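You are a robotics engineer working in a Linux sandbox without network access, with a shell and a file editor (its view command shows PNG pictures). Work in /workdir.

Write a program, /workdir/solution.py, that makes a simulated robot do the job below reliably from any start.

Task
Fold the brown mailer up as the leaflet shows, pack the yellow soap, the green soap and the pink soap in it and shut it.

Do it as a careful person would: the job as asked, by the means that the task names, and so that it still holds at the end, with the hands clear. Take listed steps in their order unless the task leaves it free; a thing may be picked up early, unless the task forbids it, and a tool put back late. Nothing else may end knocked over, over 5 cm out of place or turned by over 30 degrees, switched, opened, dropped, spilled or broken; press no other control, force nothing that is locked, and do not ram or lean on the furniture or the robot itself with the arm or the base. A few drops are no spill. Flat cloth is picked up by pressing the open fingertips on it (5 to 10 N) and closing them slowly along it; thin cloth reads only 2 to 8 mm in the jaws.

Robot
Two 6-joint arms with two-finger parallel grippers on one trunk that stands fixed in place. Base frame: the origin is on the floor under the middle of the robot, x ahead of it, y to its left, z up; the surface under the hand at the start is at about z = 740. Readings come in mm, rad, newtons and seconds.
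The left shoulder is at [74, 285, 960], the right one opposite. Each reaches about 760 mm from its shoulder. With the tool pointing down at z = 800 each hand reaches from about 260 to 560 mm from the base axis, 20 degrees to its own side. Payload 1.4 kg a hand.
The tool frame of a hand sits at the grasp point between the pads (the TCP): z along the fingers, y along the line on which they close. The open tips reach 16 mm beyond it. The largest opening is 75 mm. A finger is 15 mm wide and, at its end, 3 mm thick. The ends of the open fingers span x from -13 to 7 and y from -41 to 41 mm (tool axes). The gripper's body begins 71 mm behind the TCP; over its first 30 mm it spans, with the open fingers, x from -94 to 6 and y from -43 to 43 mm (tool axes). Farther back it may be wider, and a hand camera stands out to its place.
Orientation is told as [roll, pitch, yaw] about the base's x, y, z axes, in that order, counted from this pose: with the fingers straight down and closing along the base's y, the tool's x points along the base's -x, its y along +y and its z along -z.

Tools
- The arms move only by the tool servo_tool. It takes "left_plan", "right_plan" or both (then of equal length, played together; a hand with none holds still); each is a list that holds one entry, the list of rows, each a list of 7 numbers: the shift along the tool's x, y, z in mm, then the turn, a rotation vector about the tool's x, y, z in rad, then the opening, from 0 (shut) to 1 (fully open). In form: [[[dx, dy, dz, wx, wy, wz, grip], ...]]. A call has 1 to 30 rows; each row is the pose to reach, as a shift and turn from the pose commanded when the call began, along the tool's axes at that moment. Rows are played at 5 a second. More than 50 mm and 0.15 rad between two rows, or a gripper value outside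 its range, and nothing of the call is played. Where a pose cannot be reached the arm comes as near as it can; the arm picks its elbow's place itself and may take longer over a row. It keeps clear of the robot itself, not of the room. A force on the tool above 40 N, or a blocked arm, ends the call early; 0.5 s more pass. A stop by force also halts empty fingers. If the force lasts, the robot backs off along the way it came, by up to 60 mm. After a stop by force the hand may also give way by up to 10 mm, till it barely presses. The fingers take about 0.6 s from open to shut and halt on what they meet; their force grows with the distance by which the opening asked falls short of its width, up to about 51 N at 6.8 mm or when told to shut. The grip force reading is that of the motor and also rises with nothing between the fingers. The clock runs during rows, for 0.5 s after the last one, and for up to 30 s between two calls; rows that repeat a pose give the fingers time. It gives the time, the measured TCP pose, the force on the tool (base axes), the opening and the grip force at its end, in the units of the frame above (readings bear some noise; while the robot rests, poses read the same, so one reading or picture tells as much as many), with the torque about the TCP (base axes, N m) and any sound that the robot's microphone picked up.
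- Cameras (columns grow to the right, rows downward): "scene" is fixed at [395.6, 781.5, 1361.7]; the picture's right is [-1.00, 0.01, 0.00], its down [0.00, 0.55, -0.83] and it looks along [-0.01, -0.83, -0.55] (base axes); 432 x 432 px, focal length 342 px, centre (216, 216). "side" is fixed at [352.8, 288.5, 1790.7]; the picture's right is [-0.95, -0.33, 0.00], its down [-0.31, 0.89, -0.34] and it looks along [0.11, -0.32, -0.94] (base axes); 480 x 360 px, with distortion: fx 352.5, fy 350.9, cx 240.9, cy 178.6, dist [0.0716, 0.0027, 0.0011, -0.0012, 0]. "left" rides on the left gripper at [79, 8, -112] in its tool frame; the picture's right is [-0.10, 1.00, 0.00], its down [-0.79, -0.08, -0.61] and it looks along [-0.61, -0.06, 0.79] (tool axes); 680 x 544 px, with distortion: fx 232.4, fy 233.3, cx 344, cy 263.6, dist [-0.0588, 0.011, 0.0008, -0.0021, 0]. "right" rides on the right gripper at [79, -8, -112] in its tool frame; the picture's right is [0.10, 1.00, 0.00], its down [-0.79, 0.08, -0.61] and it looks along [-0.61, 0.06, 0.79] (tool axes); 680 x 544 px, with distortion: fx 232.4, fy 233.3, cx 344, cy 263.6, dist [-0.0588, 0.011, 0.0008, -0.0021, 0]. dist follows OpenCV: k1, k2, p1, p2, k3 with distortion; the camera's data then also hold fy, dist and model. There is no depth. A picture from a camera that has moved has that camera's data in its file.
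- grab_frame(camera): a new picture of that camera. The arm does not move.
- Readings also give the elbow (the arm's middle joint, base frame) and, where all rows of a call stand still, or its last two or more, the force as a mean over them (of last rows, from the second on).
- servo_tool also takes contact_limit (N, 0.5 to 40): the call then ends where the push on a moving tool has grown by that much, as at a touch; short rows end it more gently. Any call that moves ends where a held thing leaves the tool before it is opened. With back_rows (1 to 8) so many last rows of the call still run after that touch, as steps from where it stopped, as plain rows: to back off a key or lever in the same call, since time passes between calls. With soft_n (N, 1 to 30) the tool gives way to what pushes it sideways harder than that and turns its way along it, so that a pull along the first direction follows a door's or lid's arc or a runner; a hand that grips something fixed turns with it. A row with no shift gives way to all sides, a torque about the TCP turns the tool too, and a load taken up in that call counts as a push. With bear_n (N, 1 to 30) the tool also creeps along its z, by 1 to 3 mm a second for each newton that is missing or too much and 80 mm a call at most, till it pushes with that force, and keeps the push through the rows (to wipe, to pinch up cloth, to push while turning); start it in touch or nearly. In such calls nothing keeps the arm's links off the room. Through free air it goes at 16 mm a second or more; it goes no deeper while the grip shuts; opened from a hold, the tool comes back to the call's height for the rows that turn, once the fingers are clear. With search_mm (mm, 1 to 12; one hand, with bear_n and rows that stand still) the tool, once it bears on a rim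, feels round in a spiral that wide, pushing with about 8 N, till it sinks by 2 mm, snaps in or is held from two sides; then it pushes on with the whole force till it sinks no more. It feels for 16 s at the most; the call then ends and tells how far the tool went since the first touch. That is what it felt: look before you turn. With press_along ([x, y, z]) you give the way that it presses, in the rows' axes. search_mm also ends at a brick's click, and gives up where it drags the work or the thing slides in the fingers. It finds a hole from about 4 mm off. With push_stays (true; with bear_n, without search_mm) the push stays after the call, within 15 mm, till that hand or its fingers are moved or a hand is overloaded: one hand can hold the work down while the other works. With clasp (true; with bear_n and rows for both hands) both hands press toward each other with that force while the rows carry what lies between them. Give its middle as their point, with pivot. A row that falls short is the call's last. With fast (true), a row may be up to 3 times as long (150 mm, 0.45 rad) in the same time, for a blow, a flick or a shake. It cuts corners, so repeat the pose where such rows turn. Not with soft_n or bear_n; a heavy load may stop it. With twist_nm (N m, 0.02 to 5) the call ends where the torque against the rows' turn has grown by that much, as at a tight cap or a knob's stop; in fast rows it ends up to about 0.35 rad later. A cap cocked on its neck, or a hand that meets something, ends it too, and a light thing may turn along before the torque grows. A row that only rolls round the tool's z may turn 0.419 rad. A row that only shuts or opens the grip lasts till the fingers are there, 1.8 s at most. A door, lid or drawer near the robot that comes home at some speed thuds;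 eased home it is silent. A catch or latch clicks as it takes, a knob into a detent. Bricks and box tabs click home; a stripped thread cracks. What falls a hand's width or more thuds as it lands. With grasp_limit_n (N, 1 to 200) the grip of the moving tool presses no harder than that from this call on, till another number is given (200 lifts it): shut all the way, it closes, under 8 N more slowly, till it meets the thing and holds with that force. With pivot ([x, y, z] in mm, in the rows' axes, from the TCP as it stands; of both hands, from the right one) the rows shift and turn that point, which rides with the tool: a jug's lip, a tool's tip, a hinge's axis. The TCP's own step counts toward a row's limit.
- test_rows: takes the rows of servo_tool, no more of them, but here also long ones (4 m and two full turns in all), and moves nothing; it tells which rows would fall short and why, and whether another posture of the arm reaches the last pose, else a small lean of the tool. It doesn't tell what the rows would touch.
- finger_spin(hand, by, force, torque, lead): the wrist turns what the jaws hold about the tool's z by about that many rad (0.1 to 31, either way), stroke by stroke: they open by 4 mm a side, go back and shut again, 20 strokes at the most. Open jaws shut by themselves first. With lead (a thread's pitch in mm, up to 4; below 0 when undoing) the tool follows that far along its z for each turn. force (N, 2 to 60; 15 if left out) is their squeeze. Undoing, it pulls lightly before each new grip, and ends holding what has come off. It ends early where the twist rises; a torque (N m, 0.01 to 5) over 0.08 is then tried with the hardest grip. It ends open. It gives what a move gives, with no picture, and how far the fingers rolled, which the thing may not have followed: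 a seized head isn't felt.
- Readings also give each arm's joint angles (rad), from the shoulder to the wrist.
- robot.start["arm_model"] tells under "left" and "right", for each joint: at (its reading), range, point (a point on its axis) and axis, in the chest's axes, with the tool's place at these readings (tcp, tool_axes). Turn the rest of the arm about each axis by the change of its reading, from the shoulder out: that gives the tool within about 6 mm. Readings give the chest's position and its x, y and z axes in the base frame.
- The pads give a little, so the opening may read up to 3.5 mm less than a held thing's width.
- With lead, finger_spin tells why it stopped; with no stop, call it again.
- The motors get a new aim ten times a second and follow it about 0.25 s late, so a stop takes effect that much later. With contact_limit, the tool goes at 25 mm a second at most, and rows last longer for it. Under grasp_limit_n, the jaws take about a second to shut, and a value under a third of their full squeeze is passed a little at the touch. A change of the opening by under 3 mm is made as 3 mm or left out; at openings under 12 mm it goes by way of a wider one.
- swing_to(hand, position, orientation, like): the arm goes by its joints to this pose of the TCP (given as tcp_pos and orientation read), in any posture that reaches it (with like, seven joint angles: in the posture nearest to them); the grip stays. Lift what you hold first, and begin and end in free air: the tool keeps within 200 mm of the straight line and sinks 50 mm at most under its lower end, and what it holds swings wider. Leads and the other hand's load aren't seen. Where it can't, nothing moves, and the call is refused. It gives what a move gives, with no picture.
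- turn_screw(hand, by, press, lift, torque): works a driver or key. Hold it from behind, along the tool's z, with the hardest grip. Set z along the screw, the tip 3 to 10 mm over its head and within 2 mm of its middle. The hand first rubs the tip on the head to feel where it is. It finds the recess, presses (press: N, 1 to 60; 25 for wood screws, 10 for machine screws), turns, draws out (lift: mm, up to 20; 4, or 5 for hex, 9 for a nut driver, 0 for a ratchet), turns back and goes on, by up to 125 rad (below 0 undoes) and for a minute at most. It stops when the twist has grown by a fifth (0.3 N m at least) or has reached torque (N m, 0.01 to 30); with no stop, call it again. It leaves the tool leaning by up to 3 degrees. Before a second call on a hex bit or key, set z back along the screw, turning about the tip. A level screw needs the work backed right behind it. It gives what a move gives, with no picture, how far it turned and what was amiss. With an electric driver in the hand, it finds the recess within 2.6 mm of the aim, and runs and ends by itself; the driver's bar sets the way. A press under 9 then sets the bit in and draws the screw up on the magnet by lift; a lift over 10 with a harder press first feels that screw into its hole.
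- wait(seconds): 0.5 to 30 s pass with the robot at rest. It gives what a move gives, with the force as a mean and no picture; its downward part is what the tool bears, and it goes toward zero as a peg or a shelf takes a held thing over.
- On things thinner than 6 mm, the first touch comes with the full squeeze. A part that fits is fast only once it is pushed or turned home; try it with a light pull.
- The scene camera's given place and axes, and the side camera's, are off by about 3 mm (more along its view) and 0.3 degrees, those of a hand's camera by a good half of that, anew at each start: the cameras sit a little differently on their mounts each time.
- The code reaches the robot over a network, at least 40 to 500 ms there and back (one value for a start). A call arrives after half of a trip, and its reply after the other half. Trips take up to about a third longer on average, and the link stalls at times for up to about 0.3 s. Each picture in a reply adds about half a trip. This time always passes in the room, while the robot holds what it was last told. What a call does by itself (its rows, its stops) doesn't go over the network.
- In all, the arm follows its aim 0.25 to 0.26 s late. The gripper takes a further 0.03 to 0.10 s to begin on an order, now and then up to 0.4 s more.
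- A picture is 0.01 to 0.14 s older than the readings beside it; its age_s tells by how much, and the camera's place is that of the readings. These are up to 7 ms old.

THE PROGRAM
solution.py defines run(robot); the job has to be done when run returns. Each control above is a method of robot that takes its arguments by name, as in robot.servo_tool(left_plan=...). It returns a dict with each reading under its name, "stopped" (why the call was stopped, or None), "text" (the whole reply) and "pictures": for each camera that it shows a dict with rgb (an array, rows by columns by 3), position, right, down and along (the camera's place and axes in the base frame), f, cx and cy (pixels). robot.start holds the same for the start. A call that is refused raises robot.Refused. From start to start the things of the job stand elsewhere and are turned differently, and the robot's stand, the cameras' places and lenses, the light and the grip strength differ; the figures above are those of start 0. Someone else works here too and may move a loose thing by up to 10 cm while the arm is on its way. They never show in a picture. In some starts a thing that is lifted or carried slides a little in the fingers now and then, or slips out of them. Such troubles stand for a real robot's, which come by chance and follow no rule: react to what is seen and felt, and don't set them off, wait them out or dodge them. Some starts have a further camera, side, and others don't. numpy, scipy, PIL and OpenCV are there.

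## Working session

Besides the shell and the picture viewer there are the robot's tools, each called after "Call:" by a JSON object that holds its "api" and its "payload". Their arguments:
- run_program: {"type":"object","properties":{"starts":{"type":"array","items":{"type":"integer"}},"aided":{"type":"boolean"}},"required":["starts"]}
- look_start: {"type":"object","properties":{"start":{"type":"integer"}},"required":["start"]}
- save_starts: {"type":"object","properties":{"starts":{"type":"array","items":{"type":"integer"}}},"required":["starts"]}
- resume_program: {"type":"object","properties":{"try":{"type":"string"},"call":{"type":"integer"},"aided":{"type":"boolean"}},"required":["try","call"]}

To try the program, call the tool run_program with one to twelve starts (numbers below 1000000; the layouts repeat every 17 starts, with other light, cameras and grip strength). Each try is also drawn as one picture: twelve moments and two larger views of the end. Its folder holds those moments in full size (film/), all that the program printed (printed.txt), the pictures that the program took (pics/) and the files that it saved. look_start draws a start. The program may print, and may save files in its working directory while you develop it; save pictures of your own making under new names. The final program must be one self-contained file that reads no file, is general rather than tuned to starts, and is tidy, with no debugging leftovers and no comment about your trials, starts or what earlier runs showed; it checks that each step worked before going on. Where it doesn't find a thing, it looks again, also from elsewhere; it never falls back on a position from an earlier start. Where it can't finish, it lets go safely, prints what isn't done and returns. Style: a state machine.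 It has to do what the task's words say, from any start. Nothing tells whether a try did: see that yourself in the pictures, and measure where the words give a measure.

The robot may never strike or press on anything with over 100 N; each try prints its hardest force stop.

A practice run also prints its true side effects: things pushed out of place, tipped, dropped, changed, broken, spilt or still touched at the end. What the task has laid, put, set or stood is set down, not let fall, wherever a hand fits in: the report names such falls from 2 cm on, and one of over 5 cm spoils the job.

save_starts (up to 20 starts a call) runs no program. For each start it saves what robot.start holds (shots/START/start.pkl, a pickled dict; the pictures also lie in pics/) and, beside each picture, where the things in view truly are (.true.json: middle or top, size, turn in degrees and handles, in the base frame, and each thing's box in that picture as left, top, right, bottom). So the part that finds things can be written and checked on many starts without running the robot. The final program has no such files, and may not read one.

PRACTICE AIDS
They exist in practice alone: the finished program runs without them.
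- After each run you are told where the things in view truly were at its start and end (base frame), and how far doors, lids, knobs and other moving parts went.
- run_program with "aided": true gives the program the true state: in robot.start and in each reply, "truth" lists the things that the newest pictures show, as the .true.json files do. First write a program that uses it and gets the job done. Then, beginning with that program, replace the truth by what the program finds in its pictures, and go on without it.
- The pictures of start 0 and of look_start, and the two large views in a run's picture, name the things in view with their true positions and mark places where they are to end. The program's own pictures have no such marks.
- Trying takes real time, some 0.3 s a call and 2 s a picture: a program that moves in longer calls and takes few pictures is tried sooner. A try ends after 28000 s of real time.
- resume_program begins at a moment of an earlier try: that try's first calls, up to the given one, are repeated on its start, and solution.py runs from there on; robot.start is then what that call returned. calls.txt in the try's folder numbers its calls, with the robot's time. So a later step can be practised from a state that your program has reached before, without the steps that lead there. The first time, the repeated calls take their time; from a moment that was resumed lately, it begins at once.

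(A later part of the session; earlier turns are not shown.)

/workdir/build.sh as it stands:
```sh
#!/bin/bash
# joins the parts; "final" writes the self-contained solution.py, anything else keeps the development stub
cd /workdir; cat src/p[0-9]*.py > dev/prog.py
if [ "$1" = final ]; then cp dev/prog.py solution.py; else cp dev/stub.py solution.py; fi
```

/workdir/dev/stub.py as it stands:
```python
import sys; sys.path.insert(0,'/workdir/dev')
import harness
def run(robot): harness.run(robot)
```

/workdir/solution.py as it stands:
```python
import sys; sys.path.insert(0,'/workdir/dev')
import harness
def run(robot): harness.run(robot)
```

Call:
{"api": "run_program", "payload": {"starts": [0,4,5,6,8,11,12,16], "aided": true}}

```text
start 0: the program ran to its end; ended at 640 s after 399 calls; force stops 0; side effects: none; picture: runs/116_start0/film.png
truly, at the start (base frame, mm): brown mailer middle [371.0, -9.0, 741.0], turned -105.0 degrees; yellow soap middle [337.0, 270.0, 748.0], turned -115.0 degrees; brown mailer inside top [375.0, -10.0, 743.0], turned -105.0 degrees; green soap middle [333.0, -352.0, 748.0], turned -125.0 degrees; pink soap middle [510.0, -338.0, 748.0], turned -106.0 degrees; brown mailer right inner wall middle [320.0, -201.0, 741.0], turned to -0.0 degrees (shut 90.0, open 0.0); brown mailer right wall top middle [329.0, -168.0, 741.0], turned to -0.0 degrees (shut 90.0, open 0.0); brown mailer right outer wall middle [338.0, -134.0, 741.0], turned to -0.0 degrees (shut 90.0, open 0.0); brown mailer right back ear middle [420.0, -143.0, 741.0], turned to 0.0 degrees (shut 90.0, open 0.0); brown mailer front wall middle [291.0, 12.0, 741.0], turned to 0.0 degrees (shut 90.0, open 0.0); brown mailer right front ear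 middle [262.0, -102.0, 741.0], turned to -0.0 degrees (shut 90.0, open 0.0); brown mailer left front ear middle [322.0, 126.0, 741.0], turned to -0.0 degrees (shut 90.0, open 0.0); brown mailer right lid wing middle [502.0, -157.0, 741.0], turned to 0.0 degrees (shut 90.0, open 0.0); brown mailer left outer wall middle [404.0, 117.0, 741.0], turned to -0.0 degrees (shut 90.0, open 0.0); brown mailer back wall middle [452.0, -30.0, 741.0], turned to -0.0 degrees (shut 90.0, open 0.0); brown mailer left wall top middle [413.0, 151.0, 741.0], turned to -0.0 degrees (shut 90.0, open 0.0)
truly, at the end (base frame, mm): brown mailer middle [389.0, -23.0, 741.0], turned -89.0 degrees; yellow soap middle [405.0, 34.0, 751.0], turned -89.0 degrees; brown mailer inside top [393.0, -23.0, 743.0], turned -89.0 degrees; green soap middle [407.0, -78.0, 751.0], turned -87.0 degrees; pink soap middle [406.0, -23.0, 751.0], turned -88.0 degrees; brown mailer left wall top middle [387.0, 72.0, 805.0], turned to 79.6 degrees (shut 90.0, open 0.0); brown mailer right wall top middle [391.0, -118.0, 805.0], turned to 80.3 degrees (shut 90.0, open 0.0); brown mailer left outer wall middle [387.0, 76.0, 773.0], turned to 89.6 degrees (shut 90.0, open 0.0); brown mailer left lid wing middle [388.0, 64.0, 779.0], turned to 89.1 degrees (shut 90.0, open 0.0); brown mailer left front ear middle [357.0, 71.0, 772.0], turned to 89.5 degrees (shut 90.0, open 0.0); brown mailer left inner wall middle [387.0, 68.0, 775.0], turned to 99.7 degrees (shut 90.0, open 0.0); brown mailer right front ear middle [362.0, -119.0, 772.0], turned to 89.5 degrees (shut 90.0, open 0.0); brown mailer right lid wing middle [393.0, -110.0, 779.0], turned to 89.1 degrees (shut 90.0, open 0.0); brown mailer right outer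 wall middle [392.0, -121.0, 773.0], turned to 89.6 degrees (shut 90.0, open 0.0); brown mailer right inner wall middle [391.0, -114.0, 775.0], turned to 99.0 degrees (shut 90.0, open 0.0); brown mailer left back ear middle [415.0, 73.0, 771.0], turned to 89.5 degrees (shut 90.0, open 0.0)
truly, parts that move: brown mailer right inner wall turns from 90 (shut) to 0 (open) degrees: -0 at the start, -0 to 110.6 on the way, 99 at the end; brown mailer right wall top turns from 90 (shut) to 0 (open) degrees: -0 at the start, -0 to 80.7 on the way, 80.3 at the end; brown mailer right outer wall turns from 90 (shut) to 0 (open) degrees: -0 at the start, -0 to 90.4 on the way, 89.6 at the end; brown mailer right back ear turns from 90 (shut) to 0 (open) degrees: 0 at the start, 0 to 158.6 on the way, 89.5 at the end; brown mailer front wall turns from 90 (shut) to 0 (open) degrees: 0 at the start, 0 to 150.8 on the way, 89.2 at the end; brown mailer right front ear turns from 90 (shut) to 0 (open) degrees: -0 at the start, -43.1 to 156.5 on the way, 89.5 at the end; brown mailer left front ear turns from 90 (shut) to 0 (open) degrees: -0 at the start, -43.1 to 154.7 on the way, 89.5 at the end; brown mailer right lid wing turns from 90 (shut) to 0 (open) degrees: 0 at the start, 0 to 120.2 on the way, 89.1 at the end
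The mailer is folded, packed and shut.

start 4: the program ran to its end; ended at 809 s after 451 calls; force stops 0; side effects: none; picture: runs/116_start4/film.png
truly, at the start (base frame, mm): brown mailer middle [277.0, -58.0, 741.0], turned -83.0 degrees; yellow soap middle [287.0, 269.0, 748.0], turned -57.0 degrees; brown mailer inside top [281.0, -58.0, 743.0], turned -83.0 degrees; green soap middle [298.0, -376.0, 748.0], turned -102.0 degrees; pink soap middle [384.0, -331.0, 748.0], turned -85.0 degrees; brown mailer left outer wall middle [262.0, 71.0, 741.0], turned to -0.0 degrees (shut 90.0, open 0.0); brown mailer left back ear middle [344.0, 68.0, 741.0], turned to 0.0 degrees (shut 90.0, open 0.0); brown mailer left wall top middle [258.0, 105.0, 741.0], turned to -0.0 degrees (shut 90.0, open 0.0); brown mailer left front ear middle [182.0, 49.0, 741.0], turned to -0.0 degrees (shut 90.0, open 0.0); brown mailer back wall middle [360.0, -48.0, 741.0], turned to -0.0 degrees (shut 90.0, open 0.0); brown mailer front wall middle [195.0, -68.0, 741.0], turned to 0.0 degrees (shut 90.0, open 0.0); brown mailer left inner wall middle [253.0, 139.0, 741.0], turned to -0.0 degrees (shut 90.0, open 0.0); brown mailer left lid wing middle [427.0, 71.0, 741.0], turned to 0.0 degrees (shut 90.0, open 0.0); brown mailer lid middle [440.0, -39.0, 741.0], turned to -0.0 degrees (shut 90.0, open 0.0); brown mailer right inner wall middle [301.0, -256.0, 741.0], turned to -0.0 degrees (shut 90.0, open 0.0); brown mailer right outer wall middle [293.0, -187.0, 741.0], turned to -0.0 degrees (shut 90.0, open 0.0)
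truly, at the end (base frame, mm): brown mailer middle [381.0, -31.0, 741.0], turned -83.0 degrees; yellow soap middle [392.0, 26.0, 751.0], turned -83.0 degrees; brown mailer inside top [385.0, -30.0, 743.0], turned -83.0 degrees; green soap middle [405.0, -84.0, 751.0], turned -83.0 degrees; pink soap middle [399.0, -31.0, 751.0], turned -83.0 degrees; brown mailer left wall top middle [370.0, 64.0, 805.0], turned to 80.6 degrees (shut 90.0, open 0.0); brown mailer right wall top middle [393.0, -125.0, 805.0], turned to 80.5 degrees (shut 90.0, open 0.0); brown mailer left lid wing middle [373.0, 56.0, 779.0], turned to 89.1 degrees (shut 90.0, open 0.0); brown mailer left outer wall middle [370.0, 67.0, 773.0], turned to 89.6 degrees (shut 90.0, open 0.0); brown mailer left inner wall middle [371.0, 60.0, 775.0], turned to 98.6 degrees (shut 90.0, open 0.0); brown mailer right lid wing middle [393.0, -117.0, 779.0], turned to 89.1 degrees (shut 90.0, open 0.0); brown mailer right outer wall middle [393.0, -129.0, 773.0], turned to 89.6 degrees (shut 90.0, open 0.0); brown mailer right inner wall middle [392.0, -122.0, 775.0], turned to 98.7 degrees (shut 90.0, open 0.0); brown mailer lid middle [382.0, -31.0, 802.0], turned to 91.5 degrees (shut 90.0, open 0.0); brown mailer front wall middle [330.0, -37.0, 773.0], turned to 89.2 degrees (shut 90.0, open 0.0); brown mailer tuck flap middle [333.0, -37.0, 772.0], turned to 88.1 degrees (shut 90.0, open 0.0)
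truly, parts that move: brown mailer left outer wall turns from 90 (shut) to 0 (open) degrees: -0 at the start, -0 to 90.5 on the way, 89.6 at the end; brown mailer left back ear turns from 90 (shut) to 0 (open) degrees: 0 at the start, 0 to 158.4 on the way, 89.5 at the end; brown mailer left wall top turns from 90 (shut) to 0 (open) degrees: -0 at the start, -0 to 81.8 on the way, 80.6 at the end; brown mailer left front ear turns from 90 (shut) to 0 (open) degrees: -0 at the start, -46.5 to 158.2 on the way, 89.5 at the end; brown mailer back wall turns from 90 (shut) to 0 (open) degrees: -0 at the start, -0 to 92.8 on the way, 91.2 at the end; brown mailer front wall turns from 90 (shut) to 0 (open) degrees: 0 at the start, 0 to 151.6 on the way, 89.2 at the end; brown mailer left inner wall turns from 90 (shut) to 0 (open) degrees: -0 at the start, -0 to 110.3 on the way, 98.6 at the end; brown mailer left lid wing turns from 90 (shut) to 0 (open) degrees: 0 at the start, -1.7 to 117.6 on the way, 89.1 at the end
The mailer is folded, packed and shut.

start 5: the program ran to its end; ended at 852 s after 510 calls; force stops 0; side effects: none; picture: runs/116_start5/film.png
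truly, at the start (base frame, mm): brown mailer middle [263.0, -22.0, 741.0], turned -121.0 degrees; yellow soap middle [278.0, 307.0, 748.0], turned -88.0 degrees; brown mailer inside top [267.0, -24.0, 743.0], turned -121.0 degrees; green soap middle [280.0, -385.0, 748.0], turned -86.0 degrees; pink soap middle [427.0, -366.0, 748.0], turned -97.0 degrees; brown mailer right lid wing middle [348.0, -200.0, 741.0], turned to 0.0 degrees (shut 90.0, open 0.0); brown mailer front wall middle [192.0, 21.0, 741.0], turned to 0.0 degrees (shut 90.0, open 0.0); brown mailer left outer wall middle [330.0, 90.0, 741.0], turned to -0.0 degrees (shut 90.0, open 0.0); brown mailer left front ear middle [254.0, 121.0, 741.0], turned to -0.0 degrees (shut 90.0, open 0.0); brown mailer back wall middle [335.0, -64.0, 741.0], turned to -0.0 degrees (shut 90.0, open 0.0); brown mailer right back ear middle [273.0, -164.0, 741.0], turned to 0.0 degrees (shut 90.0, open 0.0); brown mailer left back ear middle [394.0, 38.0, 741.0], turned to 0.0 degrees (shut 90.0, open 0.0); brown mailer left wall top middle [348.0, 120.0, 741.0], turned to -0.0 degrees (shut 90.0, open 0.0); brown mailer tuck flap middle [471.0, -146.0, 741.0], turned to -0.0 degrees (shut 90.0, open 0.0); brown mailer lid middle [405.0, -106.0, 741.0], turned to -0.0 degrees (shut 90.0, open 0.0); brown mailer left inner wall middle [365.0, 149.0, 741.0], turned to -0.0 degrees (shut 90.0, open 0.0)
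truly, at the end (base frame, mm): brown mailer middle [379.0, -22.0, 741.0], turned -89.0 degrees; yellow soap middle [396.0, 33.0, 751.0], turned -89.0 degrees; brown mailer inside top [383.0, -22.0, 743.0], turned -89.0 degrees; green soap middle [397.0, -80.0, 751.0], turned -89.0 degrees; pink soap middle [397.0, -26.0, 751.0], turned -89.0 degrees; brown mailer left wall top middle [378.0, 73.0, 805.0], turned to 79.0 degrees (shut 90.0, open 0.0); brown mailer right wall top middle [380.0, -118.0, 805.0], turned to 80.5 degrees (shut 90.0, open 0.0); brown mailer left lid wing middle [380.0, 65.0, 779.0], turned to 89.1 degrees (shut 90.0, open 0.0); brown mailer left outer wall middle [378.0, 76.0, 773.0], turned to 89.7 degrees (shut 90.0, open 0.0); brown mailer left inner wall middle [378.0, 69.0, 775.0], turned to 100.2 degrees (shut 90.0, open 0.0); brown mailer right lid wing middle [382.0, -110.0, 779.0], turned to 89.1 degrees (shut 90.0, open 0.0); brown mailer right outer wall middle [380.0, -121.0, 773.0], turned to 89.6 degrees (shut 90.0, open 0.0); brown mailer right inner wall middle [380.0, -114.0, 775.0], turned to 98.8 degrees (shut 90.0, open 0.0); brown mailer lid middle [379.0, -22.0, 802.0], turned to 91.5 degrees (shut 90.0, open 0.0); brown mailer front wall middle [327.0, -23.0, 773.0], turned to 89.2 degrees (shut 90.0, open 0.0); brown mailer tuck flap middle [330.0, -23.0, 772.0], turned to 88.1 degrees (shut 90.0, open 0.0)
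truly, parts that move: brown mailer right lid wing turns from 90 (shut) to 0 (open) degrees: 0 at the start, 0 to 119.6 on the way, 89.1 at the end; brown mailer front wall turns from 90 (shut) to 0 (open) degrees: 0 at the start, 0 to 151.6 on the way, 89.2 at the end; brown mailer left outer wall turns from 90 (shut) to 0 (open) degrees: -0 at the start, -0 to 90.4 on the way, 89.7 at the end; brown mailer left front ear turns from 90 (shut) to 0 (open) degrees: -0 at the start, -46.6 to 156.7 on the way, 89.5 at the end; brown mailer back wall turns from 90 (shut) to 0 (open) degrees: -0 at the start, -0 to 92.8 on the way, 91.2 at the end; brown mailer right back ear turns from 90 (shut) to 0 (open) degrees: 0 at the start, 0 to 156.4 on the way, 89.5 at the end; brown mailer left back ear turns from 90 (shut) to 0 (open) degrees: 0 at the start, 0 to 157.4 on the way, 89.5 at the end; brown mailer left wall top turns from 90 (shut) to 0 (open) degrees: -0 at the start, -0.1 to 81.7 on the way, 79 at the end
Trouble in PACK: the yellow soap lies elsewhere now
The mailer is folded, packed and shut.

start 6: the program ran to its end; ended at 800 s after 481 calls; force stops 0; side effects: none; picture: runs/116_start6/film.png
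truly, at the start (base frame, mm): brown mailer middle [323.0, 9.0, 741.0], turned -113.0 degrees; yellow soap middle [280.0, 376.0, 748.0], turned -111.0 degrees; brown mailer inside top [326.0, 8.0, 743.0], turned -113.0 degrees; green soap middle [330.0, -333.0, 748.0], turned -97.0 degrees; pink soap middle [418.0, -302.0, 748.0], turned -96.0 degrees; brown mailer right back ear middle [353.0, -131.0, 741.0], turned to 0.0 degrees (shut 90.0, open 0.0); brown mailer right lid wing middle [432.0, -155.0, 741.0], turned to 0.0 degrees (shut 90.0, open 0.0); brown mailer right wall top middle [260.0, -143.0, 741.0], turned to -0.0 degrees (shut 90.0, open 0.0); brown mailer right outer wall middle [273.0, -111.0, 741.0], turned to -0.0 degrees (shut 90.0, open 0.0); brown mailer right inner wall middle [247.0, -174.0, 741.0], turned to -0.0 degrees (shut 90.0, open 0.0); brown mailer left front ear middle [293.0, 149.0, 741.0], turned to -0.0 degrees (shut 90.0, open 0.0); brown mailer left outer wall middle [373.0, 129.0, 741.0], turned to -0.0 degrees (shut 90.0, open 0.0); brown mailer left wall top middle [386.0, 162.0, 741.0], turned to -0.0 degrees (shut 90.0, open 0.0); brown mailer front wall middle [246.0, 41.0, 741.0], turned to 0.0 degrees (shut 90.0, open 0.0); brown mailer back wall middle [400.0, -23.0, 741.0], turned to -0.0 degrees (shut 90.0, open 0.0); brown mailer lid middle [475.0, -54.0, 741.0], turned to -0.0 degrees (shut 90.0, open 0.0)
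truly, at the end (base frame, mm): brown mailer middle [372.0, 7.0, 741.0], turned -86.0 degrees; yellow soap middle [386.0, 62.0, 751.0], turned -86.0 degrees; brown mailer inside top [376.0, 7.0, 743.0], turned -86.0 degrees; green soap middle [391.0, -47.0, 751.0], turned -87.0 degrees; brown mailer left wall top middle [366.0, 102.0, 805.0], turned to 85.5 degrees (shut 90.0, open 0.0); brown mailer right wall top middle [378.0, -88.0, 805.0], turned to 80.2 degrees (shut 90.0, open 0.0); brown mailer left lid wing middle [368.0, 94.0, 779.0], turned to 89.0 degrees (shut 90.0, open 0.0); brown mailer left outer wall middle [366.0, 105.0, 773.0], turned to 89.6 degrees (shut 90.0, open 0.0); brown mailer left inner wall middle [366.0, 98.0, 774.0], turned to 93.8 degrees (shut 90.0, open 0.0); brown mailer right lid wing middle [379.0, -80.0, 779.0], turned to 89.1 degrees (shut 90.0, open 0.0); brown mailer right outer wall middle [378.0, -92.0, 773.0], turned to 89.6 degrees (shut 90.0, open 0.0); brown mailer right inner wall middle [378.0, -84.0, 775.0], turned to 99.1 degrees (shut 90.0, open 0.0); brown mailer lid middle [372.0, 7.0, 802.0], turned to 91.5 degrees (shut 90.0, open 0.0); brown mailer front wall middle [320.0, 3.0, 773.0], turned to 89.2 degrees (shut 90.0, open 0.0); brown mailer tuck flap middle [323.0, 4.0, 772.0], turned to 88.1 degrees (shut 90.0, open 0.0); brown mailer back wall middle [423.0, 10.0, 773.0], turned to 91.2 degrees (shut 90.0, open 0.0)
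truly, parts that move: brown mailer right back ear turns from 90 (shut) to 0 (open) degrees: 0 at the start, 0 to 158.5 on the way, 89.5 at the end; brown mailer right lid wing turns from 90 (shut) to 0 (open) degrees: 0 at the start, -1.5 to 120.1 on the way, 89.1 at the end; brown mailer right wall top turns from 90 (shut) to 0 (open) degrees: -0 at the start, -0 to 82.2 on the way, 80.2 at the end; brown mailer right outer wall turns from 90 (shut) to 0 (open) degrees: -0 at the start, -0 to 90.5 on the way, 89.6 at the end; brown mailer right inner wall turns from 90 (shut) to 0 (open) degrees: -0 at the start, -0 to 109.8 on the way, 99.1 at the end; brown mailer left front ear turns from 90 (shut) to 0 (open) degrees: -0 at the start, -47.7 to 160.6 on the way, 89.4 at the end; brown mailer left outer wall turns from 90 (shut) to 0 (open) degrees: -0 at the start, -0 to 90.4 on the way, 89.6 at the end; brown mailer left wall top turns from 90 (shut) to 0 (open) degrees: -0 at the start, -0 to 92.9 on the way, 85.5 at the end
Trouble in PACK: the yellow soap has moved
The mailer is folded, packed and shut.

start 8: the program ran to its end; ended at 726 s after 425 calls; force stops 0; side effects: none; picture: runs/116_start8/film.png
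truly, at the start (base frame, mm): brown mailer middle [333.0, 6.0, 741.0], turned -102.0 degrees; yellow soap middle [281.0, 279.0, 748.0], turned -118.0 degrees; brown mailer inside top [337.0, 5.0, 743.0], turned -102.0 degrees; green soap middle [352.0, -381.0, 748.0], turned -89.0 degrees; pink soap middle [444.0, -380.0, 748.0], turned -90.0 degrees; brown mailer front wall middle [253.0, 23.0, 741.0], turned to 0.0 degrees (shut 90.0, open 0.0); brown mailer left front ear middle [278.0, 138.0, 741.0], turned to -0.0 degrees (shut 90.0, open 0.0); brown mailer left outer wall middle [361.0, 133.0, 741.0], turned to -0.0 degrees (shut 90.0, open 0.0); brown mailer left wall top middle [368.0, 167.0, 741.0], turned to -0.0 degrees (shut 90.0, open 0.0); brown mailer right inner wall middle [292.0, -189.0, 741.0], turned to -0.0 degrees (shut 90.0, open 0.0); brown mailer right wall top middle [299.0, -155.0, 741.0], turned to -0.0 degrees (shut 90.0, open 0.0); brown mailer right front ear middle [229.0, -92.0, 741.0], turned to -0.0 degrees (shut 90.0, open 0.0); brown mailer back wall middle [415.0, -12.0, 741.0], turned to -0.0 degrees (shut 90.0, open 0.0); brown mailer left inner wall middle [375.0, 200.0, 741.0], turned to -0.0 degrees (shut 90.0, open 0.0); brown mailer right outer wall middle [306.0, -121.0, 741.0], turned to -0.0 degrees (shut 90.0, open 0.0); brown mailer left back ear middle [438.0, 103.0, 741.0], turned to 0.0 degrees (shut 90.0, open 0.0)
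truly, at the end (base frame, mm): brown mailer middle [385.0, -26.0, 741.0], turned -87.0 degrees; yellow soap middle [400.0, 32.0, 751.0], turned -87.0 degrees; brown mailer inside top [389.0, -26.0, 743.0], turned -87.0 degrees; green soap middle [405.0, -83.0, 751.0], turned -87.0 degrees; pink soap middle [403.0, -28.0, 751.0], turned -87.0 degrees; brown mailer left wall top middle [380.0, 69.0, 805.0], turned to 80.0 degrees (shut 90.0, open 0.0); brown mailer right wall top middle [391.0, -121.0, 805.0], turned to 79.9 degrees (shut 90.0, open 0.0); brown mailer left outer wall middle [380.0, 72.0, 773.0], turned to 89.6 degrees (shut 90.0, open 0.0); brown mailer left lid wing middle [382.0, 61.0, 779.0], turned to 89.1 degrees (shut 90.0, open 0.0); brown mailer left inner wall middle [380.0, 65.0, 775.0], turned to 99.3 degrees (shut 90.0, open 0.0); brown mailer right lid wing middle [392.0, -113.0, 779.0], turned to 89.1 degrees (shut 90.0, open 0.0); brown mailer right outer wall middle [391.0, -125.0, 773.0], turned to 89.6 degrees (shut 90.0, open 0.0); brown mailer right inner wall middle [390.0, -118.0, 775.0], turned to 99.3 degrees (shut 90.0, open 0.0); brown mailer lid middle [386.0, -26.0, 802.0], turned to 91.5 degrees (shut 90.0, open 0.0); brown mailer front wall middle [333.0, -29.0, 773.0], turned to 89.2 degrees (shut 90.0, open 0.0); brown mailer tuck flap middle [336.0, -29.0, 772.0], turned to 88.1 degrees (shut 90.0, open 0.0)
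truly, parts that move: brown mailer front wall turns from 90 (shut) to 0 (open) degrees: 0 at the start, 0 to 151.4 on the way, 89.2 at the end; brown mailer left front ear turns from 90 (shut) to 0 (open) degrees: -0 at the start, -45.7 to 159.4 on the way, 89.5 at the end; brown mailer left outer wall turns from 90 (shut) to 0 (open) degrees: -0 at the start, -0 to 90.5 on the way, 89.6 at the end; brown mailer left wall top turns from 90 (shut) to 0 (open) degrees: -0 at the start, -0 to 81.2 on the way, 80 at the end; brown mailer right inner wall turns from 90 (shut) to 0 (open) degrees: -0 at the start, -0 to 110.3 on the way, 99.3 at the end; brown mailer right wall top turns from 90 (shut) to 0 (open) degrees: -0 at the start, -0 to 84.2 on the way, 79.9 at the end; brown mailer right front ear turns from 90 (shut) to 0 (open) degrees: -0 at the start, -45.7 to 155.7 on the way, 89.5 at the end; brown mailer back wall turns from 90 (shut) to 0 (open) degrees: -0 at the start, -0 to 92.7 on the way, 91.2 at the end
The mailer is folded, packed and shut.

start 11: the program ran to its end; ended at 684 s after 427 calls; force stops 0; side effects: none; picture: runs/116_start11/film.png
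truly, at the start (base frame, mm): brown mailer middle [416.0, 53.0, 741.0], turned -83.0 degrees; yellow soap middle [408.0, 406.0, 748.0], turned -82.0 degrees; brown mailer inside top [420.0, 53.0, 743.0], turned -83.0 degrees; green soap middle [389.0, -246.0, 748.0], turned -68.0 degrees; pink soap middle [575.0, -272.0, 748.0], turned -53.0 degrees; brown mailer right front ear middle [348.0, -73.0, 741.0], turned to -0.0 degrees (shut 90.0, open 0.0); brown mailer right wall top middle [435.0, -111.0, 741.0], turned to -0.0 degrees (shut 90.0, open 0.0); brown mailer right outer wall middle [431.0, -76.0, 741.0], turned to -0.0 degrees (shut 90.0, open 0.0); brown mailer right inner wall middle [439.0, -145.0, 741.0], turned to -0.0 degrees (shut 90.0, open 0.0); brown mailer left front ear middle [321.0, 160.0, 741.0], turned to -0.0 degrees (shut 90.0, open 0.0); brown mailer front wall middle [334.0, 43.0, 741.0], turned to 0.0 degrees (shut 90.0, open 0.0); brown mailer left outer wall middle [401.0, 182.0, 741.0], turned to -0.0 degrees (shut 90.0, open 0.0); brown mailer left wall top middle [397.0, 217.0, 741.0], turned to -0.0 degrees (shut 90.0, open 0.0); brown mailer left inner wall middle [393.0, 250.0, 741.0], turned to -0.0 degrees (shut 90.0, open 0.0); brown mailer right back ear middle [510.0, -55.0, 741.0], turned to 0.0 degrees (shut 90.0, open 0.0); brown mailer left back ear middle [483.0, 179.0, 741.0], turned to 0.0 degrees (shut 90.0, open 0.0)
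truly, at the end (base frame, mm): brown mailer middle [380.0, 11.0, 741.0], turned -90.0 degrees; brown mailer inside top [384.0, 11.0, 743.0], turned -90.0 degrees; pink soap middle [398.0, 12.0, 751.0], turned -90.0 degrees; brown mailer left wall top middle [379.0, 106.0, 805.0], turned to 82.0 degrees (shut 90.0, open 0.0); brown mailer right wall top middle [381.0, -84.0, 805.0], turned to 80.8 degrees (shut 90.0, open 0.0); brown mailer left lid wing middle [381.0, 98.0, 779.0], turned to 89.1 degrees (shut 90.0, open 0.0); brown mailer left outer wall middle [379.0, 110.0, 773.0], turned to 89.6 degrees (shut 90.0, open 0.0); brown mailer left front ear middle [350.0, 106.0, 772.0], turned to 89.5 degrees (shut 90.0, open 0.0); brown mailer left inner wall middle [379.0, 102.0, 775.0], turned to 97.3 degrees (shut 90.0, open 0.0); brown mailer right lid wing middle [382.0, -76.0, 779.0], turned to 89.1 degrees (shut 90.0, open 0.0); brown mailer right outer wall middle [381.0, -87.0, 773.0], turned to 89.6 degrees (shut 90.0, open 0.0); brown mailer right front ear middle [351.0, -84.0, 772.0], turned to 89.5 degrees (shut 90.0, open 0.0); brown mailer right inner wall middle [381.0, -80.0, 775.0], turned to 98.5 degrees (shut 90.0, open 0.0); brown mailer left back ear middle [408.0, 106.0, 771.0], turned to 89.5 degrees (shut 90.0, open 0.0); brown mailer right back ear middle [409.0, -84.0, 771.0], turned to 89.5 degrees (shut 90.0, open 0.0); brown mailer lid middle [380.0, 11.0, 802.0], turned to 91.5 degrees (shut 90.0, open 0.0)
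truly, parts that move: brown mailer right front ear turns from 90 (shut) to 0 (open) degrees: -0 at the start, -44 to 157 on the way, 89.5 at the end; brown mailer right wall top turns from 90 (shut) to 0 (open) degrees: -0 at the start, -0.1 to 81.6 on the way, 80.8 at the end; brown mailer right outer wall turns from 90 (shut) to 0 (open) degrees: -0 at the start, -0 to 90.4 on the way, 89.6 at the end; brown mailer right inner wall turns from 90 (shut) to 0 (open) degrees: -0 at the start, -0 to 110.4 on the way, 98.5 at the end; brown mailer left front ear turns from 90 (shut) to 0 (open) degrees: -0 at the start, -44 to 160.8 on the way, 89.5 at the end; brown mailer front wall turns from 90 (shut) to 0 (open) degrees: 0 at the start, 0 to 151 on the way, 89.2 at the end; brown mailer left outer wall turns from 90 (shut) to 0 (open) degrees: -0 at the start, -0 to 90.4 on the way, 89.6 at the end; brown mailer left wall top turns from 90 (shut) to 0 (open) degrees: -0 at the start, -0 to 82 on the way, 82 at the end
The mailer is folded, packed and shut.

start 12: the program ran to its end; ended at 770 s after 422 calls; force stops 0; side effects: none; picture: runs/116_start12/film.png
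truly, at the start (base frame, mm): brown mailer middle [425.0, 59.0, 741.0], turned -103.0 degrees; yellow soap middle [376.0, 366.0, 748.0], turned -65.0 degrees; brown mailer inside top [429.0, 58.0, 743.0], turned -103.0 degrees; green soap middle [355.0, -225.0, 748.0], turned -97.0 degrees; pink soap middle [457.0, -294.0, 748.0], turned -70.0 degrees; brown mailer front wall middle [345.0, 77.0, 741.0], turned to 0.0 degrees (shut 90.0, open 0.0); brown mailer left front ear middle [372.0, 191.0, 741.0], turned to -0.0 degrees (shut 90.0, open 0.0); brown mailer right front ear middle [320.0, -38.0, 741.0], turned to -0.0 degrees (shut 90.0, open 0.0); brown mailer left outer wall middle [454.0, 186.0, 741.0], turned to -0.0 degrees (shut 90.0, open 0.0); brown mailer left wall top middle [462.0, 220.0, 741.0], turned to -0.0 degrees (shut 90.0, open 0.0); brown mailer right wall top middle [389.0, -102.0, 741.0], turned to -0.0 degrees (shut 90.0, open 0.0); brown mailer right inner wall middle [382.0, -135.0, 741.0], turned to -0.0 degrees (shut 90.0, open 0.0); brown mailer right outer wall middle [397.0, -68.0, 741.0], turned to -0.0 degrees (shut 90.0, open 0.0); brown mailer left inner wall middle [469.0, 253.0, 741.0], turned to -0.0 degrees (shut 90.0, open 0.0); brown mailer left back ear middle [531.0, 156.0, 741.0], turned to 0.0 degrees (shut 90.0, open 0.0); brown mailer back wall middle [507.0, 40.0, 741.0], turned to -0.0 degrees (shut 90.0, open 0.0)
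truly, at the end (base frame, mm): brown mailer middle [410.0, 17.0, 741.0], turned -88.0 degrees; yellow soap middle [425.0, 74.0, 751.0], turned -88.0 degrees; brown mailer inside top [414.0, 17.0, 743.0], turned -88.0 degrees; pink soap middle [426.0, 16.0, 751.0], turned -89.0 degrees; brown mailer left wall top middle [406.0, 112.0, 805.0], turned to 80.6 degrees (shut 90.0, open 0.0); brown mailer right wall top middle [414.0, -78.0, 805.0], turned to 80.3 degrees (shut 90.0, open 0.0); brown mailer left lid wing middle [408.0, 105.0, 779.0], turned to 89.1 degrees (shut 90.0, open 0.0); brown mailer left outer wall middle [406.0, 116.0, 773.0], turned to 89.6 degrees (shut 90.0, open 0.0); brown mailer left inner wall middle [406.0, 108.0, 775.0], turned to 98.6 degrees (shut 90.0, open 0.0); brown mailer left front ear middle [377.0, 111.0, 772.0], turned to 89.5 degrees (shut 90.0, open 0.0); brown mailer right front ear middle [384.0, -79.0, 772.0], turned to 89.5 degrees (shut 90.0, open 0.0); brown mailer right lid wing middle [415.0, -70.0, 779.0], turned to 89.1 degrees (shut 90.0, open 0.0); brown mailer right outer wall middle [414.0, -81.0, 773.0], turned to 89.6 degrees (shut 90.0, open 0.0); brown mailer right inner wall middle [413.0, -74.0, 775.0], turned to 99.0 degrees (shut 90.0, open 0.0); brown mailer left back ear middle [434.0, 113.0, 771.0], turned to 89.5 degrees (shut 90.0, open 0.0); brown mailer right back ear middle [442.0, -77.0, 771.0], turned to 89.5 degrees (shut 90.0, open 0.0)
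truly, parts that move: brown mailer front wall turns from 90 (shut) to 0 (open) degrees: 0 at the start, 0 to 147.5 on the way, 89.2 at the end; brown mailer left front ear turns from 90 (shut) to 0 (open) degrees: -0 at the start, -29.5 to 161.7 on the way, 89.5 at the end; brown mailer right front ear turns from 90 (shut) to 0 (open) degrees: -0 at the start, -29.5 to 153.9 on the way, 89.5 at the end; brown mailer left outer wall turns from 90 (shut) to 0 (open) degrees: -0 at the start, -0 to 90.4 on the way, 89.6 at the end; brown mailer left wall top turns from 90 (shut) to 0 (open) degrees: -0 at the start, -0 to 88.3 on the way, 80.6 at the end; brown mailer right wall top turns from 90 (shut) to 0 (open) degrees: -0 at the start, -0.2 to 81 on the way, 80.3 at the end; brown mailer right inner wall turns from 90 (shut) to 0 (open) degrees: -0 at the start, -0 to 109.6 on the way, 99 at the end; brown mailer right outer wall turns from 90 (shut) to 0 (open) degrees: -0 at the start, -0 to 90.4 on the way, 89.6 at the end
The mailer is folded, packed and shut.

start 16: the program ran to its end; ended at 706 s after 452 calls; force stops 0; side effects: none; picture: runs/116_start16/film.png
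truly, at the start (base frame, mm): brown mailer middle [359.0, -43.0, 741.0], turned -123.0 degrees; yellow soap middle [337.0, 229.0, 748.0], turned -89.0 degrees; brown mailer inside top [362.0, -46.0, 743.0], turned -123.0 degrees; green soap middle [363.0, -437.0, 748.0], turned -65.0 degrees; pink soap middle [514.0, -383.0, 748.0], turned -60.0 degrees; brown mailer front wall middle [290.0, 2.0, 741.0], turned to 0.0 degrees (shut 90.0, open 0.0); brown mailer right lid wing middle [436.0, -226.0, 741.0], turned to 0.0 degrees (shut 90.0, open 0.0); brown mailer right back ear middle [363.0, -186.0, 741.0], turned to 0.0 degrees (shut 90.0, open 0.0); brown mailer right front ear middle [226.0, -97.0, 741.0], turned to -0.0 degrees (shut 90.0, open 0.0); brown mailer left front ear middle [355.0, 100.0, 741.0], turned to -0.0 degrees (shut 90.0, open 0.0); brown mailer right wall top middle [268.0, -181.0, 741.0], turned to -0.0 degrees (shut 90.0, open 0.0); brown mailer right inner wall middle [250.0, -210.0, 741.0], turned to -0.0 degrees (shut 90.0, open 0.0); brown mailer right outer wall middle [288.0, -152.0, 741.0], turned to -0.0 degrees (shut 90.0, open 0.0); brown mailer left outer wall middle [430.0, 65.0, 741.0], turned to -0.0 degrees (shut 90.0, open 0.0); brown mailer lid middle [496.0, -134.0, 741.0], turned to -0.0 degrees (shut 90.0, open 0.0); brown mailer back wall middle [428.0, -89.0, 741.0], turned to -0.0 degrees (shut 90.0, open 0.0)
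truly, at the end (base frame, mm): brown mailer middle [428.0, -20.0, 741.0], turned -86.0 degrees; brown mailer inside top [432.0, -20.0, 743.0], turned -86.0 degrees; green soap middle [446.0, -80.0, 751.0], turned -84.0 degrees; pink soap middle [443.0, -23.0, 751.0], turned -86.0 degrees; brown mailer left wall top middle [421.0, 75.0, 805.0], turned to 80.4 degrees (shut 90.0, open 0.0); brown mailer right wall top middle [435.0, -115.0, 805.0], turned to 80.9 degrees (shut 90.0, open 0.0); brown mailer left outer wall middle [421.0, 78.0, 773.0], turned to 89.6 degrees (shut 90.0, open 0.0); brown mailer left lid wing middle [424.0, 67.0, 779.0], turned to 89.1 degrees (shut 90.0, open 0.0); brown mailer left inner wall middle [422.0, 71.0, 775.0], turned to 98.9 degrees (shut 90.0, open 0.0); brown mailer left front ear middle [392.0, 73.0, 772.0], turned to 89.5 degrees (shut 90.0, open 0.0); brown mailer left back ear middle [450.0, 77.0, 771.0], turned to 89.5 degrees (shut 90.0, open 0.0); brown mailer right front ear middle [406.0, -117.0, 772.0], turned to 89.5 degrees (shut 90.0, open 0.0); brown mailer right lid wing middle [436.0, -107.0, 779.0], turned to 89.1 degrees (shut 90.0, open 0.0); brown mailer right outer wall middle [435.0, -118.0, 773.0], turned to 89.6 degrees (shut 90.0, open 0.0); brown mailer right inner wall middle [434.0, -111.0, 775.0], turned to 98.4 degrees (shut 90.0, open 0.0); brown mailer right back ear middle [463.0, -113.0, 771.0], turned to 89.5 degrees (shut 90.0, open 0.0)
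truly, parts that move: brown mailer front wall turns from 90 (shut) to 0 (open) degrees: 0 at the start, 0 to 150.1 on the way, 89.2 at the end; brown mailer right lid wing turns from 90 (shut) to 0 (open) degrees: 0 at the start, 0 to 119.9 on the way, 89.1 at the end; brown mailer right back ear turns from 90 (shut) to 0 (open) degrees: 0 at the start, 0 to 158.5 on the way, 89.5 at the end; brown mailer right front ear turns from 90 (shut) to 0 (open) degrees: -0 at the start, -40.5 to 159.4 on the way, 89.5 at the end; brown mailer left front ear turns from 90 (shut) to 0 (open) degrees: -0 at the start, -40.5 to 156 on the way, 89.5 at the end; brown mailer right wall top turns from 90 (shut) to 0 (open) degrees: -0 at the start, -0 to 81.1 on the way, 80.9 at the end; brown mailer right inner wall turns from 90 (shut) to 0 (open) degrees: -0 at the start, -0 to 110.3 on the way, 98.4 at the end; brown mailer right outer wall turns from 90 (shut) to 0 (open) degrees: -0 at the start, -0 to 90.4 on the way, 89.6 at the end
The mailer is folded, packed and shut.
```

```bash
cd /workdir; dev/sum.sh 116; cat runs/116_start*/widths.txt | sort | awk '{k=$1; $1=""; a[k]=a[k] $0} END{for(k in a) print k, a[k]}' | tr -d '[],'
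```

```text
--- 116_start0
Fi@0 CeTr@14 BaEaR@32 BaEaL@55 [v23 ag86 beL=73~60 ] BaWa@78 FrWa@104 FrEaR@125 FrEaL@144 SiWaL@163 SiWaR@199 Paye@230 Pagr@254 ~ g0 off49in ~ g79 off9in Papi@278 CrWi@302 CrTu@319 WiIn@334 [v80 ag75 wL=104~91 ] TuIn@356 [v89 ag64 tuck=130~108 ] PrHo@390 END (<State.DONE: 'done'>,)
--- 116_start11
Fi@0 MoSogr@14 CeTr@38 BaEaR@56 BaEaL@79 [v25 ag80 beL=72~59 ] BaWa@102 FrWa@128 FrEaR@149 FrEaL@168 SiWaR@187 SiWaL@224 Paye@256 Pagr@283 ~ g61 off11in ~ g76 off5in Papi@307 CrWi@331 CrTu@349 WiIn@364 TuIn@386 [v91 ag62 tuck=128~108 ] PrHo@418 END (<State.DONE: 'done'>,)
--- 116_start12
Fi@0 MoSogr@14 CeTr@40 BaEaR@58 BaEaL@81 [v24 ag81 beL=71~62 ] BaWa@101 FrWa@127 FrEaR@148 FrEaL@167 SiWaR@186 SiWaL@221 Paye@257 Pagr@281 ~ g0 off13in ~ g80 off6in Papi@305 CrWi@327 CrTu@344 WiIn@359 [v81 ag75 wL=103~93 ] TuIn@381 PrHo@413 END (<State.DONE: 'done'>,)
--- 116_start16
Fi@0 MoSoye@14 CeTr@40 CeTr@54 BaEaR@72 BaEaR@91 BaEaL@114 [v38 ag83 beL=73~53 ] BaWa@137 FrWa@163 FrEaR@184 FrEaL@203 SiWaL@222 SiWaR@258 Paye@287 Pagr@309 ~ g56 off14in ~ g81 off6in Papi@331 CrWi@355 CrTu@372 WiIn@387 TuIn@409 PrHo@443 END (<State.DONE: 'done'>,)
--- 116_start4
Fi@0 CeTr@14 BaEaR@32 BaEaL@55 [v23 ag86 beL=73~64 ] BaWa@78 FrWa@104 FrEaR@125 FrEaL@144 |158 right hand out of reach, approached as far as the arm can: row 1 (row 1: the arm can't take that po| SiWaL@164 SiWaR@201 MoSogr@232 MoSoye@258 Paye@284 Pagr@308 ~ g0 off27in ~ g81 off6in Papi@332 CrWi@356 CrTu@373 WiIn@388 TuIn@410 PrHo@442 END (<State.DONE: 'done'>,)
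--- 116_start5
Fi@0 CeTr@14 CeTr@28 BaEaR@46 BaEaL@69 BaWa@89 FrWa@115 FrEaR@136 |150 left hand out of reach, approached as far as the arm can: row 1 (row 1: the arm can't take that pos| FrEaL@156 SiWaL@175 SiWaR@211 MoSogr@246 MoSoye@272 Paye@298 !! ('the yellow soap lies elsewhere now') [1793, 1731] Re@304 MoSoye@314 Paye@340 Pagr@364 ~ g66 off17in ~ g74 off10in Papi@388 CrWi@415 CrTu@432 WiIn@447 TuIn@469 [v101 ag68 tuck=120~111 ] [v103 ag77 tuck=102~93 ] PrHo@501 [v105 ag77 tuck=102~93 ] END (<State.DONE: 'done'>,)
--- 116_start6
Fi@0 CeTr@14 CeTr@28 BaEaR@46 BaEaL@69 [v28 ag78 beL=71~59 ] BaWa@89 FrWa@115 FrEaR@136 FrEaL@155 SiWaR@174 SiWaL@209 MoSoye@243 Paye@269 !! ('the yellow soap has moved') [1793, 1736] Re@278 MoSoye@288 Paye@314 Pagr@338 ~ g60 off21in ~ g79 off8in Papi@362 CrWi@386 CrTu@403 WiIn@418 TuIn@440 [v100 ag65 tuck=132~109 ] PrHo@472 END (<State.DONE: 'done'>,)
--- 116_start8
Fi@0 CeTr@14 BaEaR@32 [v16 ag83 beR=71~62 ] BaEaL@55 BaWa@78 FrWa@104 FrEaR@125 FrEaL@144 SiWaL@163 SiWaR@197 MoSoye@230 Paye@256 Pagr@280 ~ g0 off49in ~ g79 off4in Papi@304 CrWi@328 CrTu@345 WiIn@360 TuIn@382 PrHo@416 END (<State.DONE: 'done'>,)
CREASE_WINGS  2.0 2.0 2.0 2.0 2.1 2.1 2.1 2.1 2.2 2.2 2.2 2.2 2.2 2.2 2.3 2.3
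CREASE_TUCK  1.9 2.2 1.9 2.2 2.0 2.0 2.0 2.0 2.1 2.1 2.1 2.1 2.2 2.2 2.3 2.3
FRONT_EAR  2.4 2.4 2.4 2.4 2.4 2.5 2.6 2.6 2.6 2.6 2.6 2.6 2.6 2.6 2.7 2.7
SIDE_WALL  1.9 1.9 1.9 2.0 2.0 2.0 2.1 2.2 8.5 8.5 8.6 8.6 8.6 8.7 8.7 8.8
BACK_WALL  1.9 1.9 1.9 2.2 1.9 1.9 1.9 1.9 1.9 1.9 2.0 2.0 2.0 2.0 2.0 2.0 2.0 2.0 2.1 2.1 2.1 2.1 2.1 2.1 2.1 2.1 2.2 2.2 2.2 2.2 2.3 1.9
```

View /workdir/runs/116_start16/film.png

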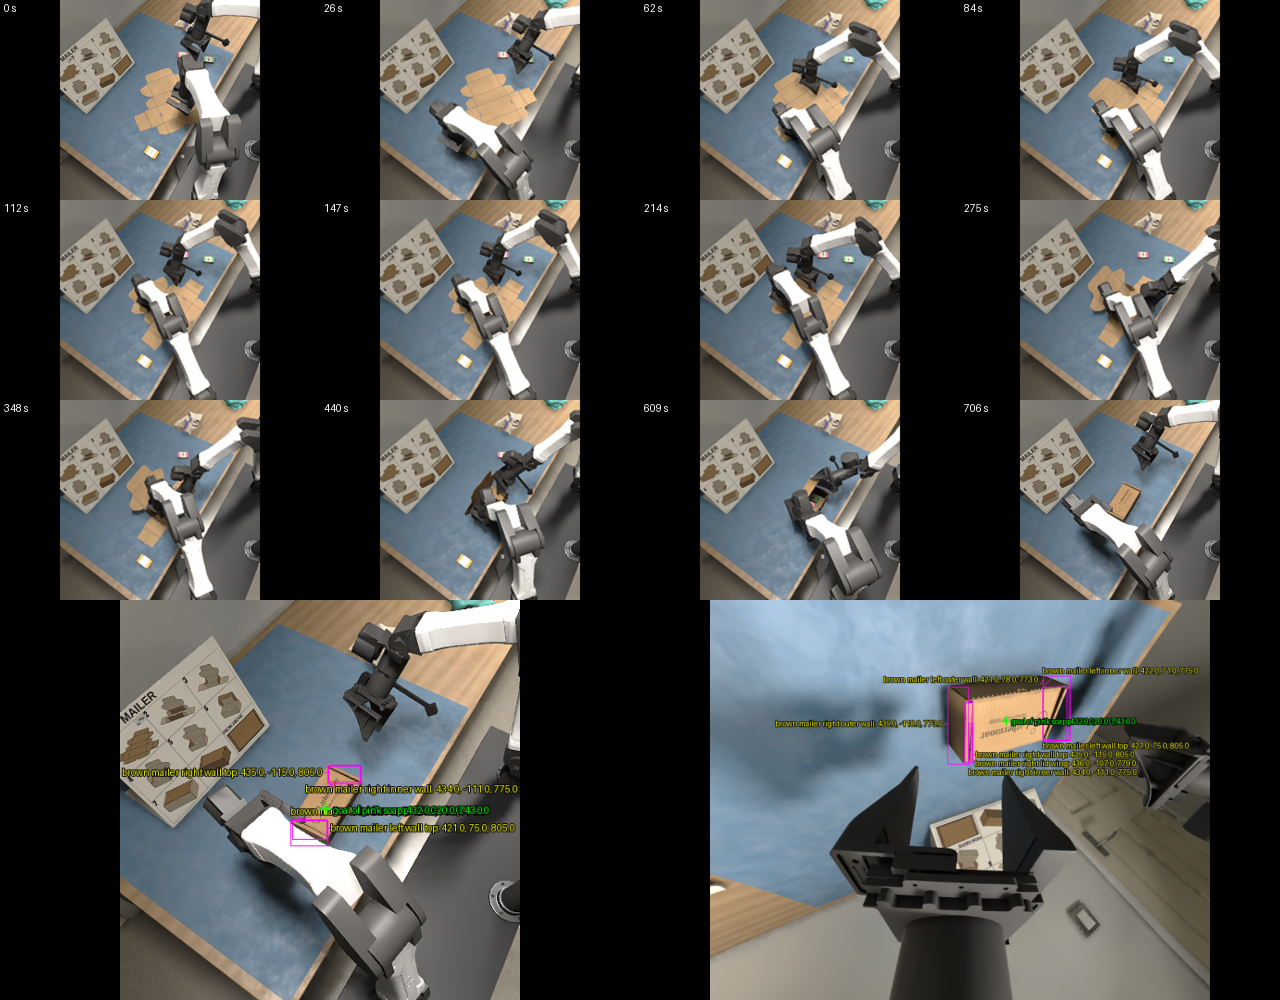

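```bash
cd /workdir; ./build.sh final; wc solution.py; head -30 solution.py; grep -n "open(\|pickle" solution.py
```

```text
 1933 11617 94039 solution.py
"""Folds a roll-end mailer from its flat blank, packs three soaps in it and shuts it.

The program is a state machine (class Job). It keeps a model of the mailer (its place on the mat and
the angle of each crease) and fits that model to the hand cameras' pictures. The next state is chosen
from what the model shows, so a step that did not take is done again.

Lengths are in mm, forces in newtons, and angles in degrees unless a name or a docstring says rad.
"""
import copy
import re
from collections import Counter, namedtuple
from contextlib import suppress
from enum import Enum
from operator import attrgetter

import cv2
import numpy as np
from scipy.ndimage import gaussian_filter1d
from scipy.optimize import least_squares
from scipy.spatial import ConvexHull
from scipy.spatial.transform import Rotation

# ---------------------------------------------------------------------------------------- geometry

EX, EY, EZ = np.eye(3)
TOOL_DOWN = np.diag([-1.0, 1.0, -1.0])
TABLE = 740.0
rad, deg, norm = np.radians, np.degrees, np.linalg.norm
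```

Call:
{"api": "run_program", "payload": {"starts": [1003]}}

```text
start 1003: the program ran to its end; ended at 797 s after 439 calls; force stops 0; side effects: none; picture: runs/117_start1003/film.png
truly, at the start (base frame, mm): brown mailer middle [371.0, -9.0, 741.0], turned -105.0 degrees; yellow soap middle [337.0, 270.0, 748.0], turned -115.0 degrees; brown mailer inside top [375.0, -10.0, 743.0], turned -105.0 degrees; green soap middle [333.0, -352.0, 748.0], turned -125.0 degrees; pink soap middle [510.0, -338.0, 748.0], turned -106.0 degrees; brown mailer front wall middle [291.0, 12.0, 741.0], turned to 0.0 degrees (shut 90.0, open 0.0); brown mailer left front ear middle [322.0, 126.0, 741.0], turned to -0.0 degrees (shut 90.0, open 0.0); brown mailer right inner wall middle [320.0, -201.0, 741.0], turned to -0.0 degrees (shut 90.0, open 0.0); brown mailer right front ear middle [262.0, -102.0, 741.0], turned to -0.0 degrees (shut 90.0, open 0.0); brown mailer left outer wall middle [404.0, 117.0, 741.0], turned to -0.0 degrees (shut 90.0, open 0.0); brown mailer right wall top middle [329.0, -168.0, 741.0], turned to -0.0 degrees (shut 90.0, open 0.0); brown mailer right outer wall middle [338.0, -134.0, 741.0], turned to -0.0 degrees (shut 90.0, open 0.0); brown mailer left wall top middle [413.0, 151.0, 741.0], turned to -0.0 degrees (shut 90.0, open 0.0); brown mailer back wall middle [452.0, -30.0, 741.0], turned to -0.0 degrees (shut 90.0, open 0.0); brown mailer right back ear middle [420.0, -143.0, 741.0], turned to 0.0 degrees (shut 90.0, open 0.0); brown mailer left inner wall middle [422.0, 183.0, 741.0], turned to -0.0 degrees (shut 90.0, open 0.0)
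truly, at the end (base frame, mm): brown mailer middle [418.0, -24.0, 741.0], turned -93.0 degrees; yellow soap middle [437.0, 25.0, 751.0], turned -95.0 degrees; brown mailer inside top [422.0, -24.0, 743.0], turned -93.0 degrees; green soap middle [430.0, -84.0, 751.0], turned -91.0 degrees; pink soap middle [436.0, -28.0, 751.0], turned -93.0 degrees; brown mailer right lid wing middle [445.0, -121.0, 855.0], turned to 67.3 degrees (shut 90.0, open 0.0); brown mailer left lid wing middle [454.0, 71.0, 855.0], turned to 65.9 degrees (shut 90.0, open 0.0); brown mailer left wall top middle [423.0, 71.0, 805.0], turned to 79.7 degrees (shut 90.0, open 0.0); brown mailer right wall top middle [414.0, -119.0, 805.0], turned to 80.7 degrees (shut 90.0, open 0.0); brown mailer left front ear middle [393.0, 73.0, 772.0], turned to 89.5 degrees (shut 90.0, open 0.0); brown mailer right outer wall middle [413.0, -122.0, 773.0], turned to 89.6 degrees (shut 90.0, open 0.0); brown mailer left outer wall middle [423.0, 75.0, 773.0], turned to 89.6 degrees (shut 90.0, open 0.0); brown mailer left inner wall middle [422.0, 68.0, 775.0], turned to 99.5 degrees (shut 90.0, open 0.0); brown mailer right inner wall middle [414.0, -115.0, 775.0], turned to 98.6 degrees (shut 90.0, open 0.0); brown mailer right front ear middle [384.0, -117.0, 772.0], turned to 89.5 degrees (shut 90.0, open 0.0); brown mailer right back ear middle [443.0, -120.0, 772.0], turned to 89.5 degrees (shut 90.0, open 0.0)
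truly, parts that move: brown mailer front wall turns from 90 (shut) to 0 (open) degrees: 0 at the start, 0 to 146.1 on the way, 89.5 at the end; brown mailer left front ear turns from 90 (shut) to 0 (open) degrees: -0 at the start, -26.6 to 156.4 on the way, 89.5 at the end; brown mailer right inner wall turns from 90 (shut) to 0 (open) degrees: -0 at the start, -0 to 109.4 on the way, 98.6 at the end; brown mailer right front ear turns from 90 (shut) to 0 (open) degrees: -0 at the start, -26.6 to 157.1 on the way, 89.5 at the end; brown mailer left outer wall turns from 90 (shut) to 0 (open) degrees: -0 at the start, -0 to 90.5 on the way, 89.6 at the end; brown mailer right wall top turns from 90 (shut) to 0 (open) degrees: -0 at the start, -0 to 81.2 on the way, 80.7 at the end; brown mailer right outer wall turns from 90 (shut) to 0 (open) degrees: -0 at the start, -0 to 90.4 on the way, 89.6 at the end; brown mailer left wall top turns from 90 (shut) to 0 (open) degrees: -0 at the start, -0 to 80.9 on the way, 79.7 at the end
Trouble in PACK: stopped in row 4 (right hand): the held thing left the tool; the commanded pose is now the measured one
Not done: shutting the lid.
```

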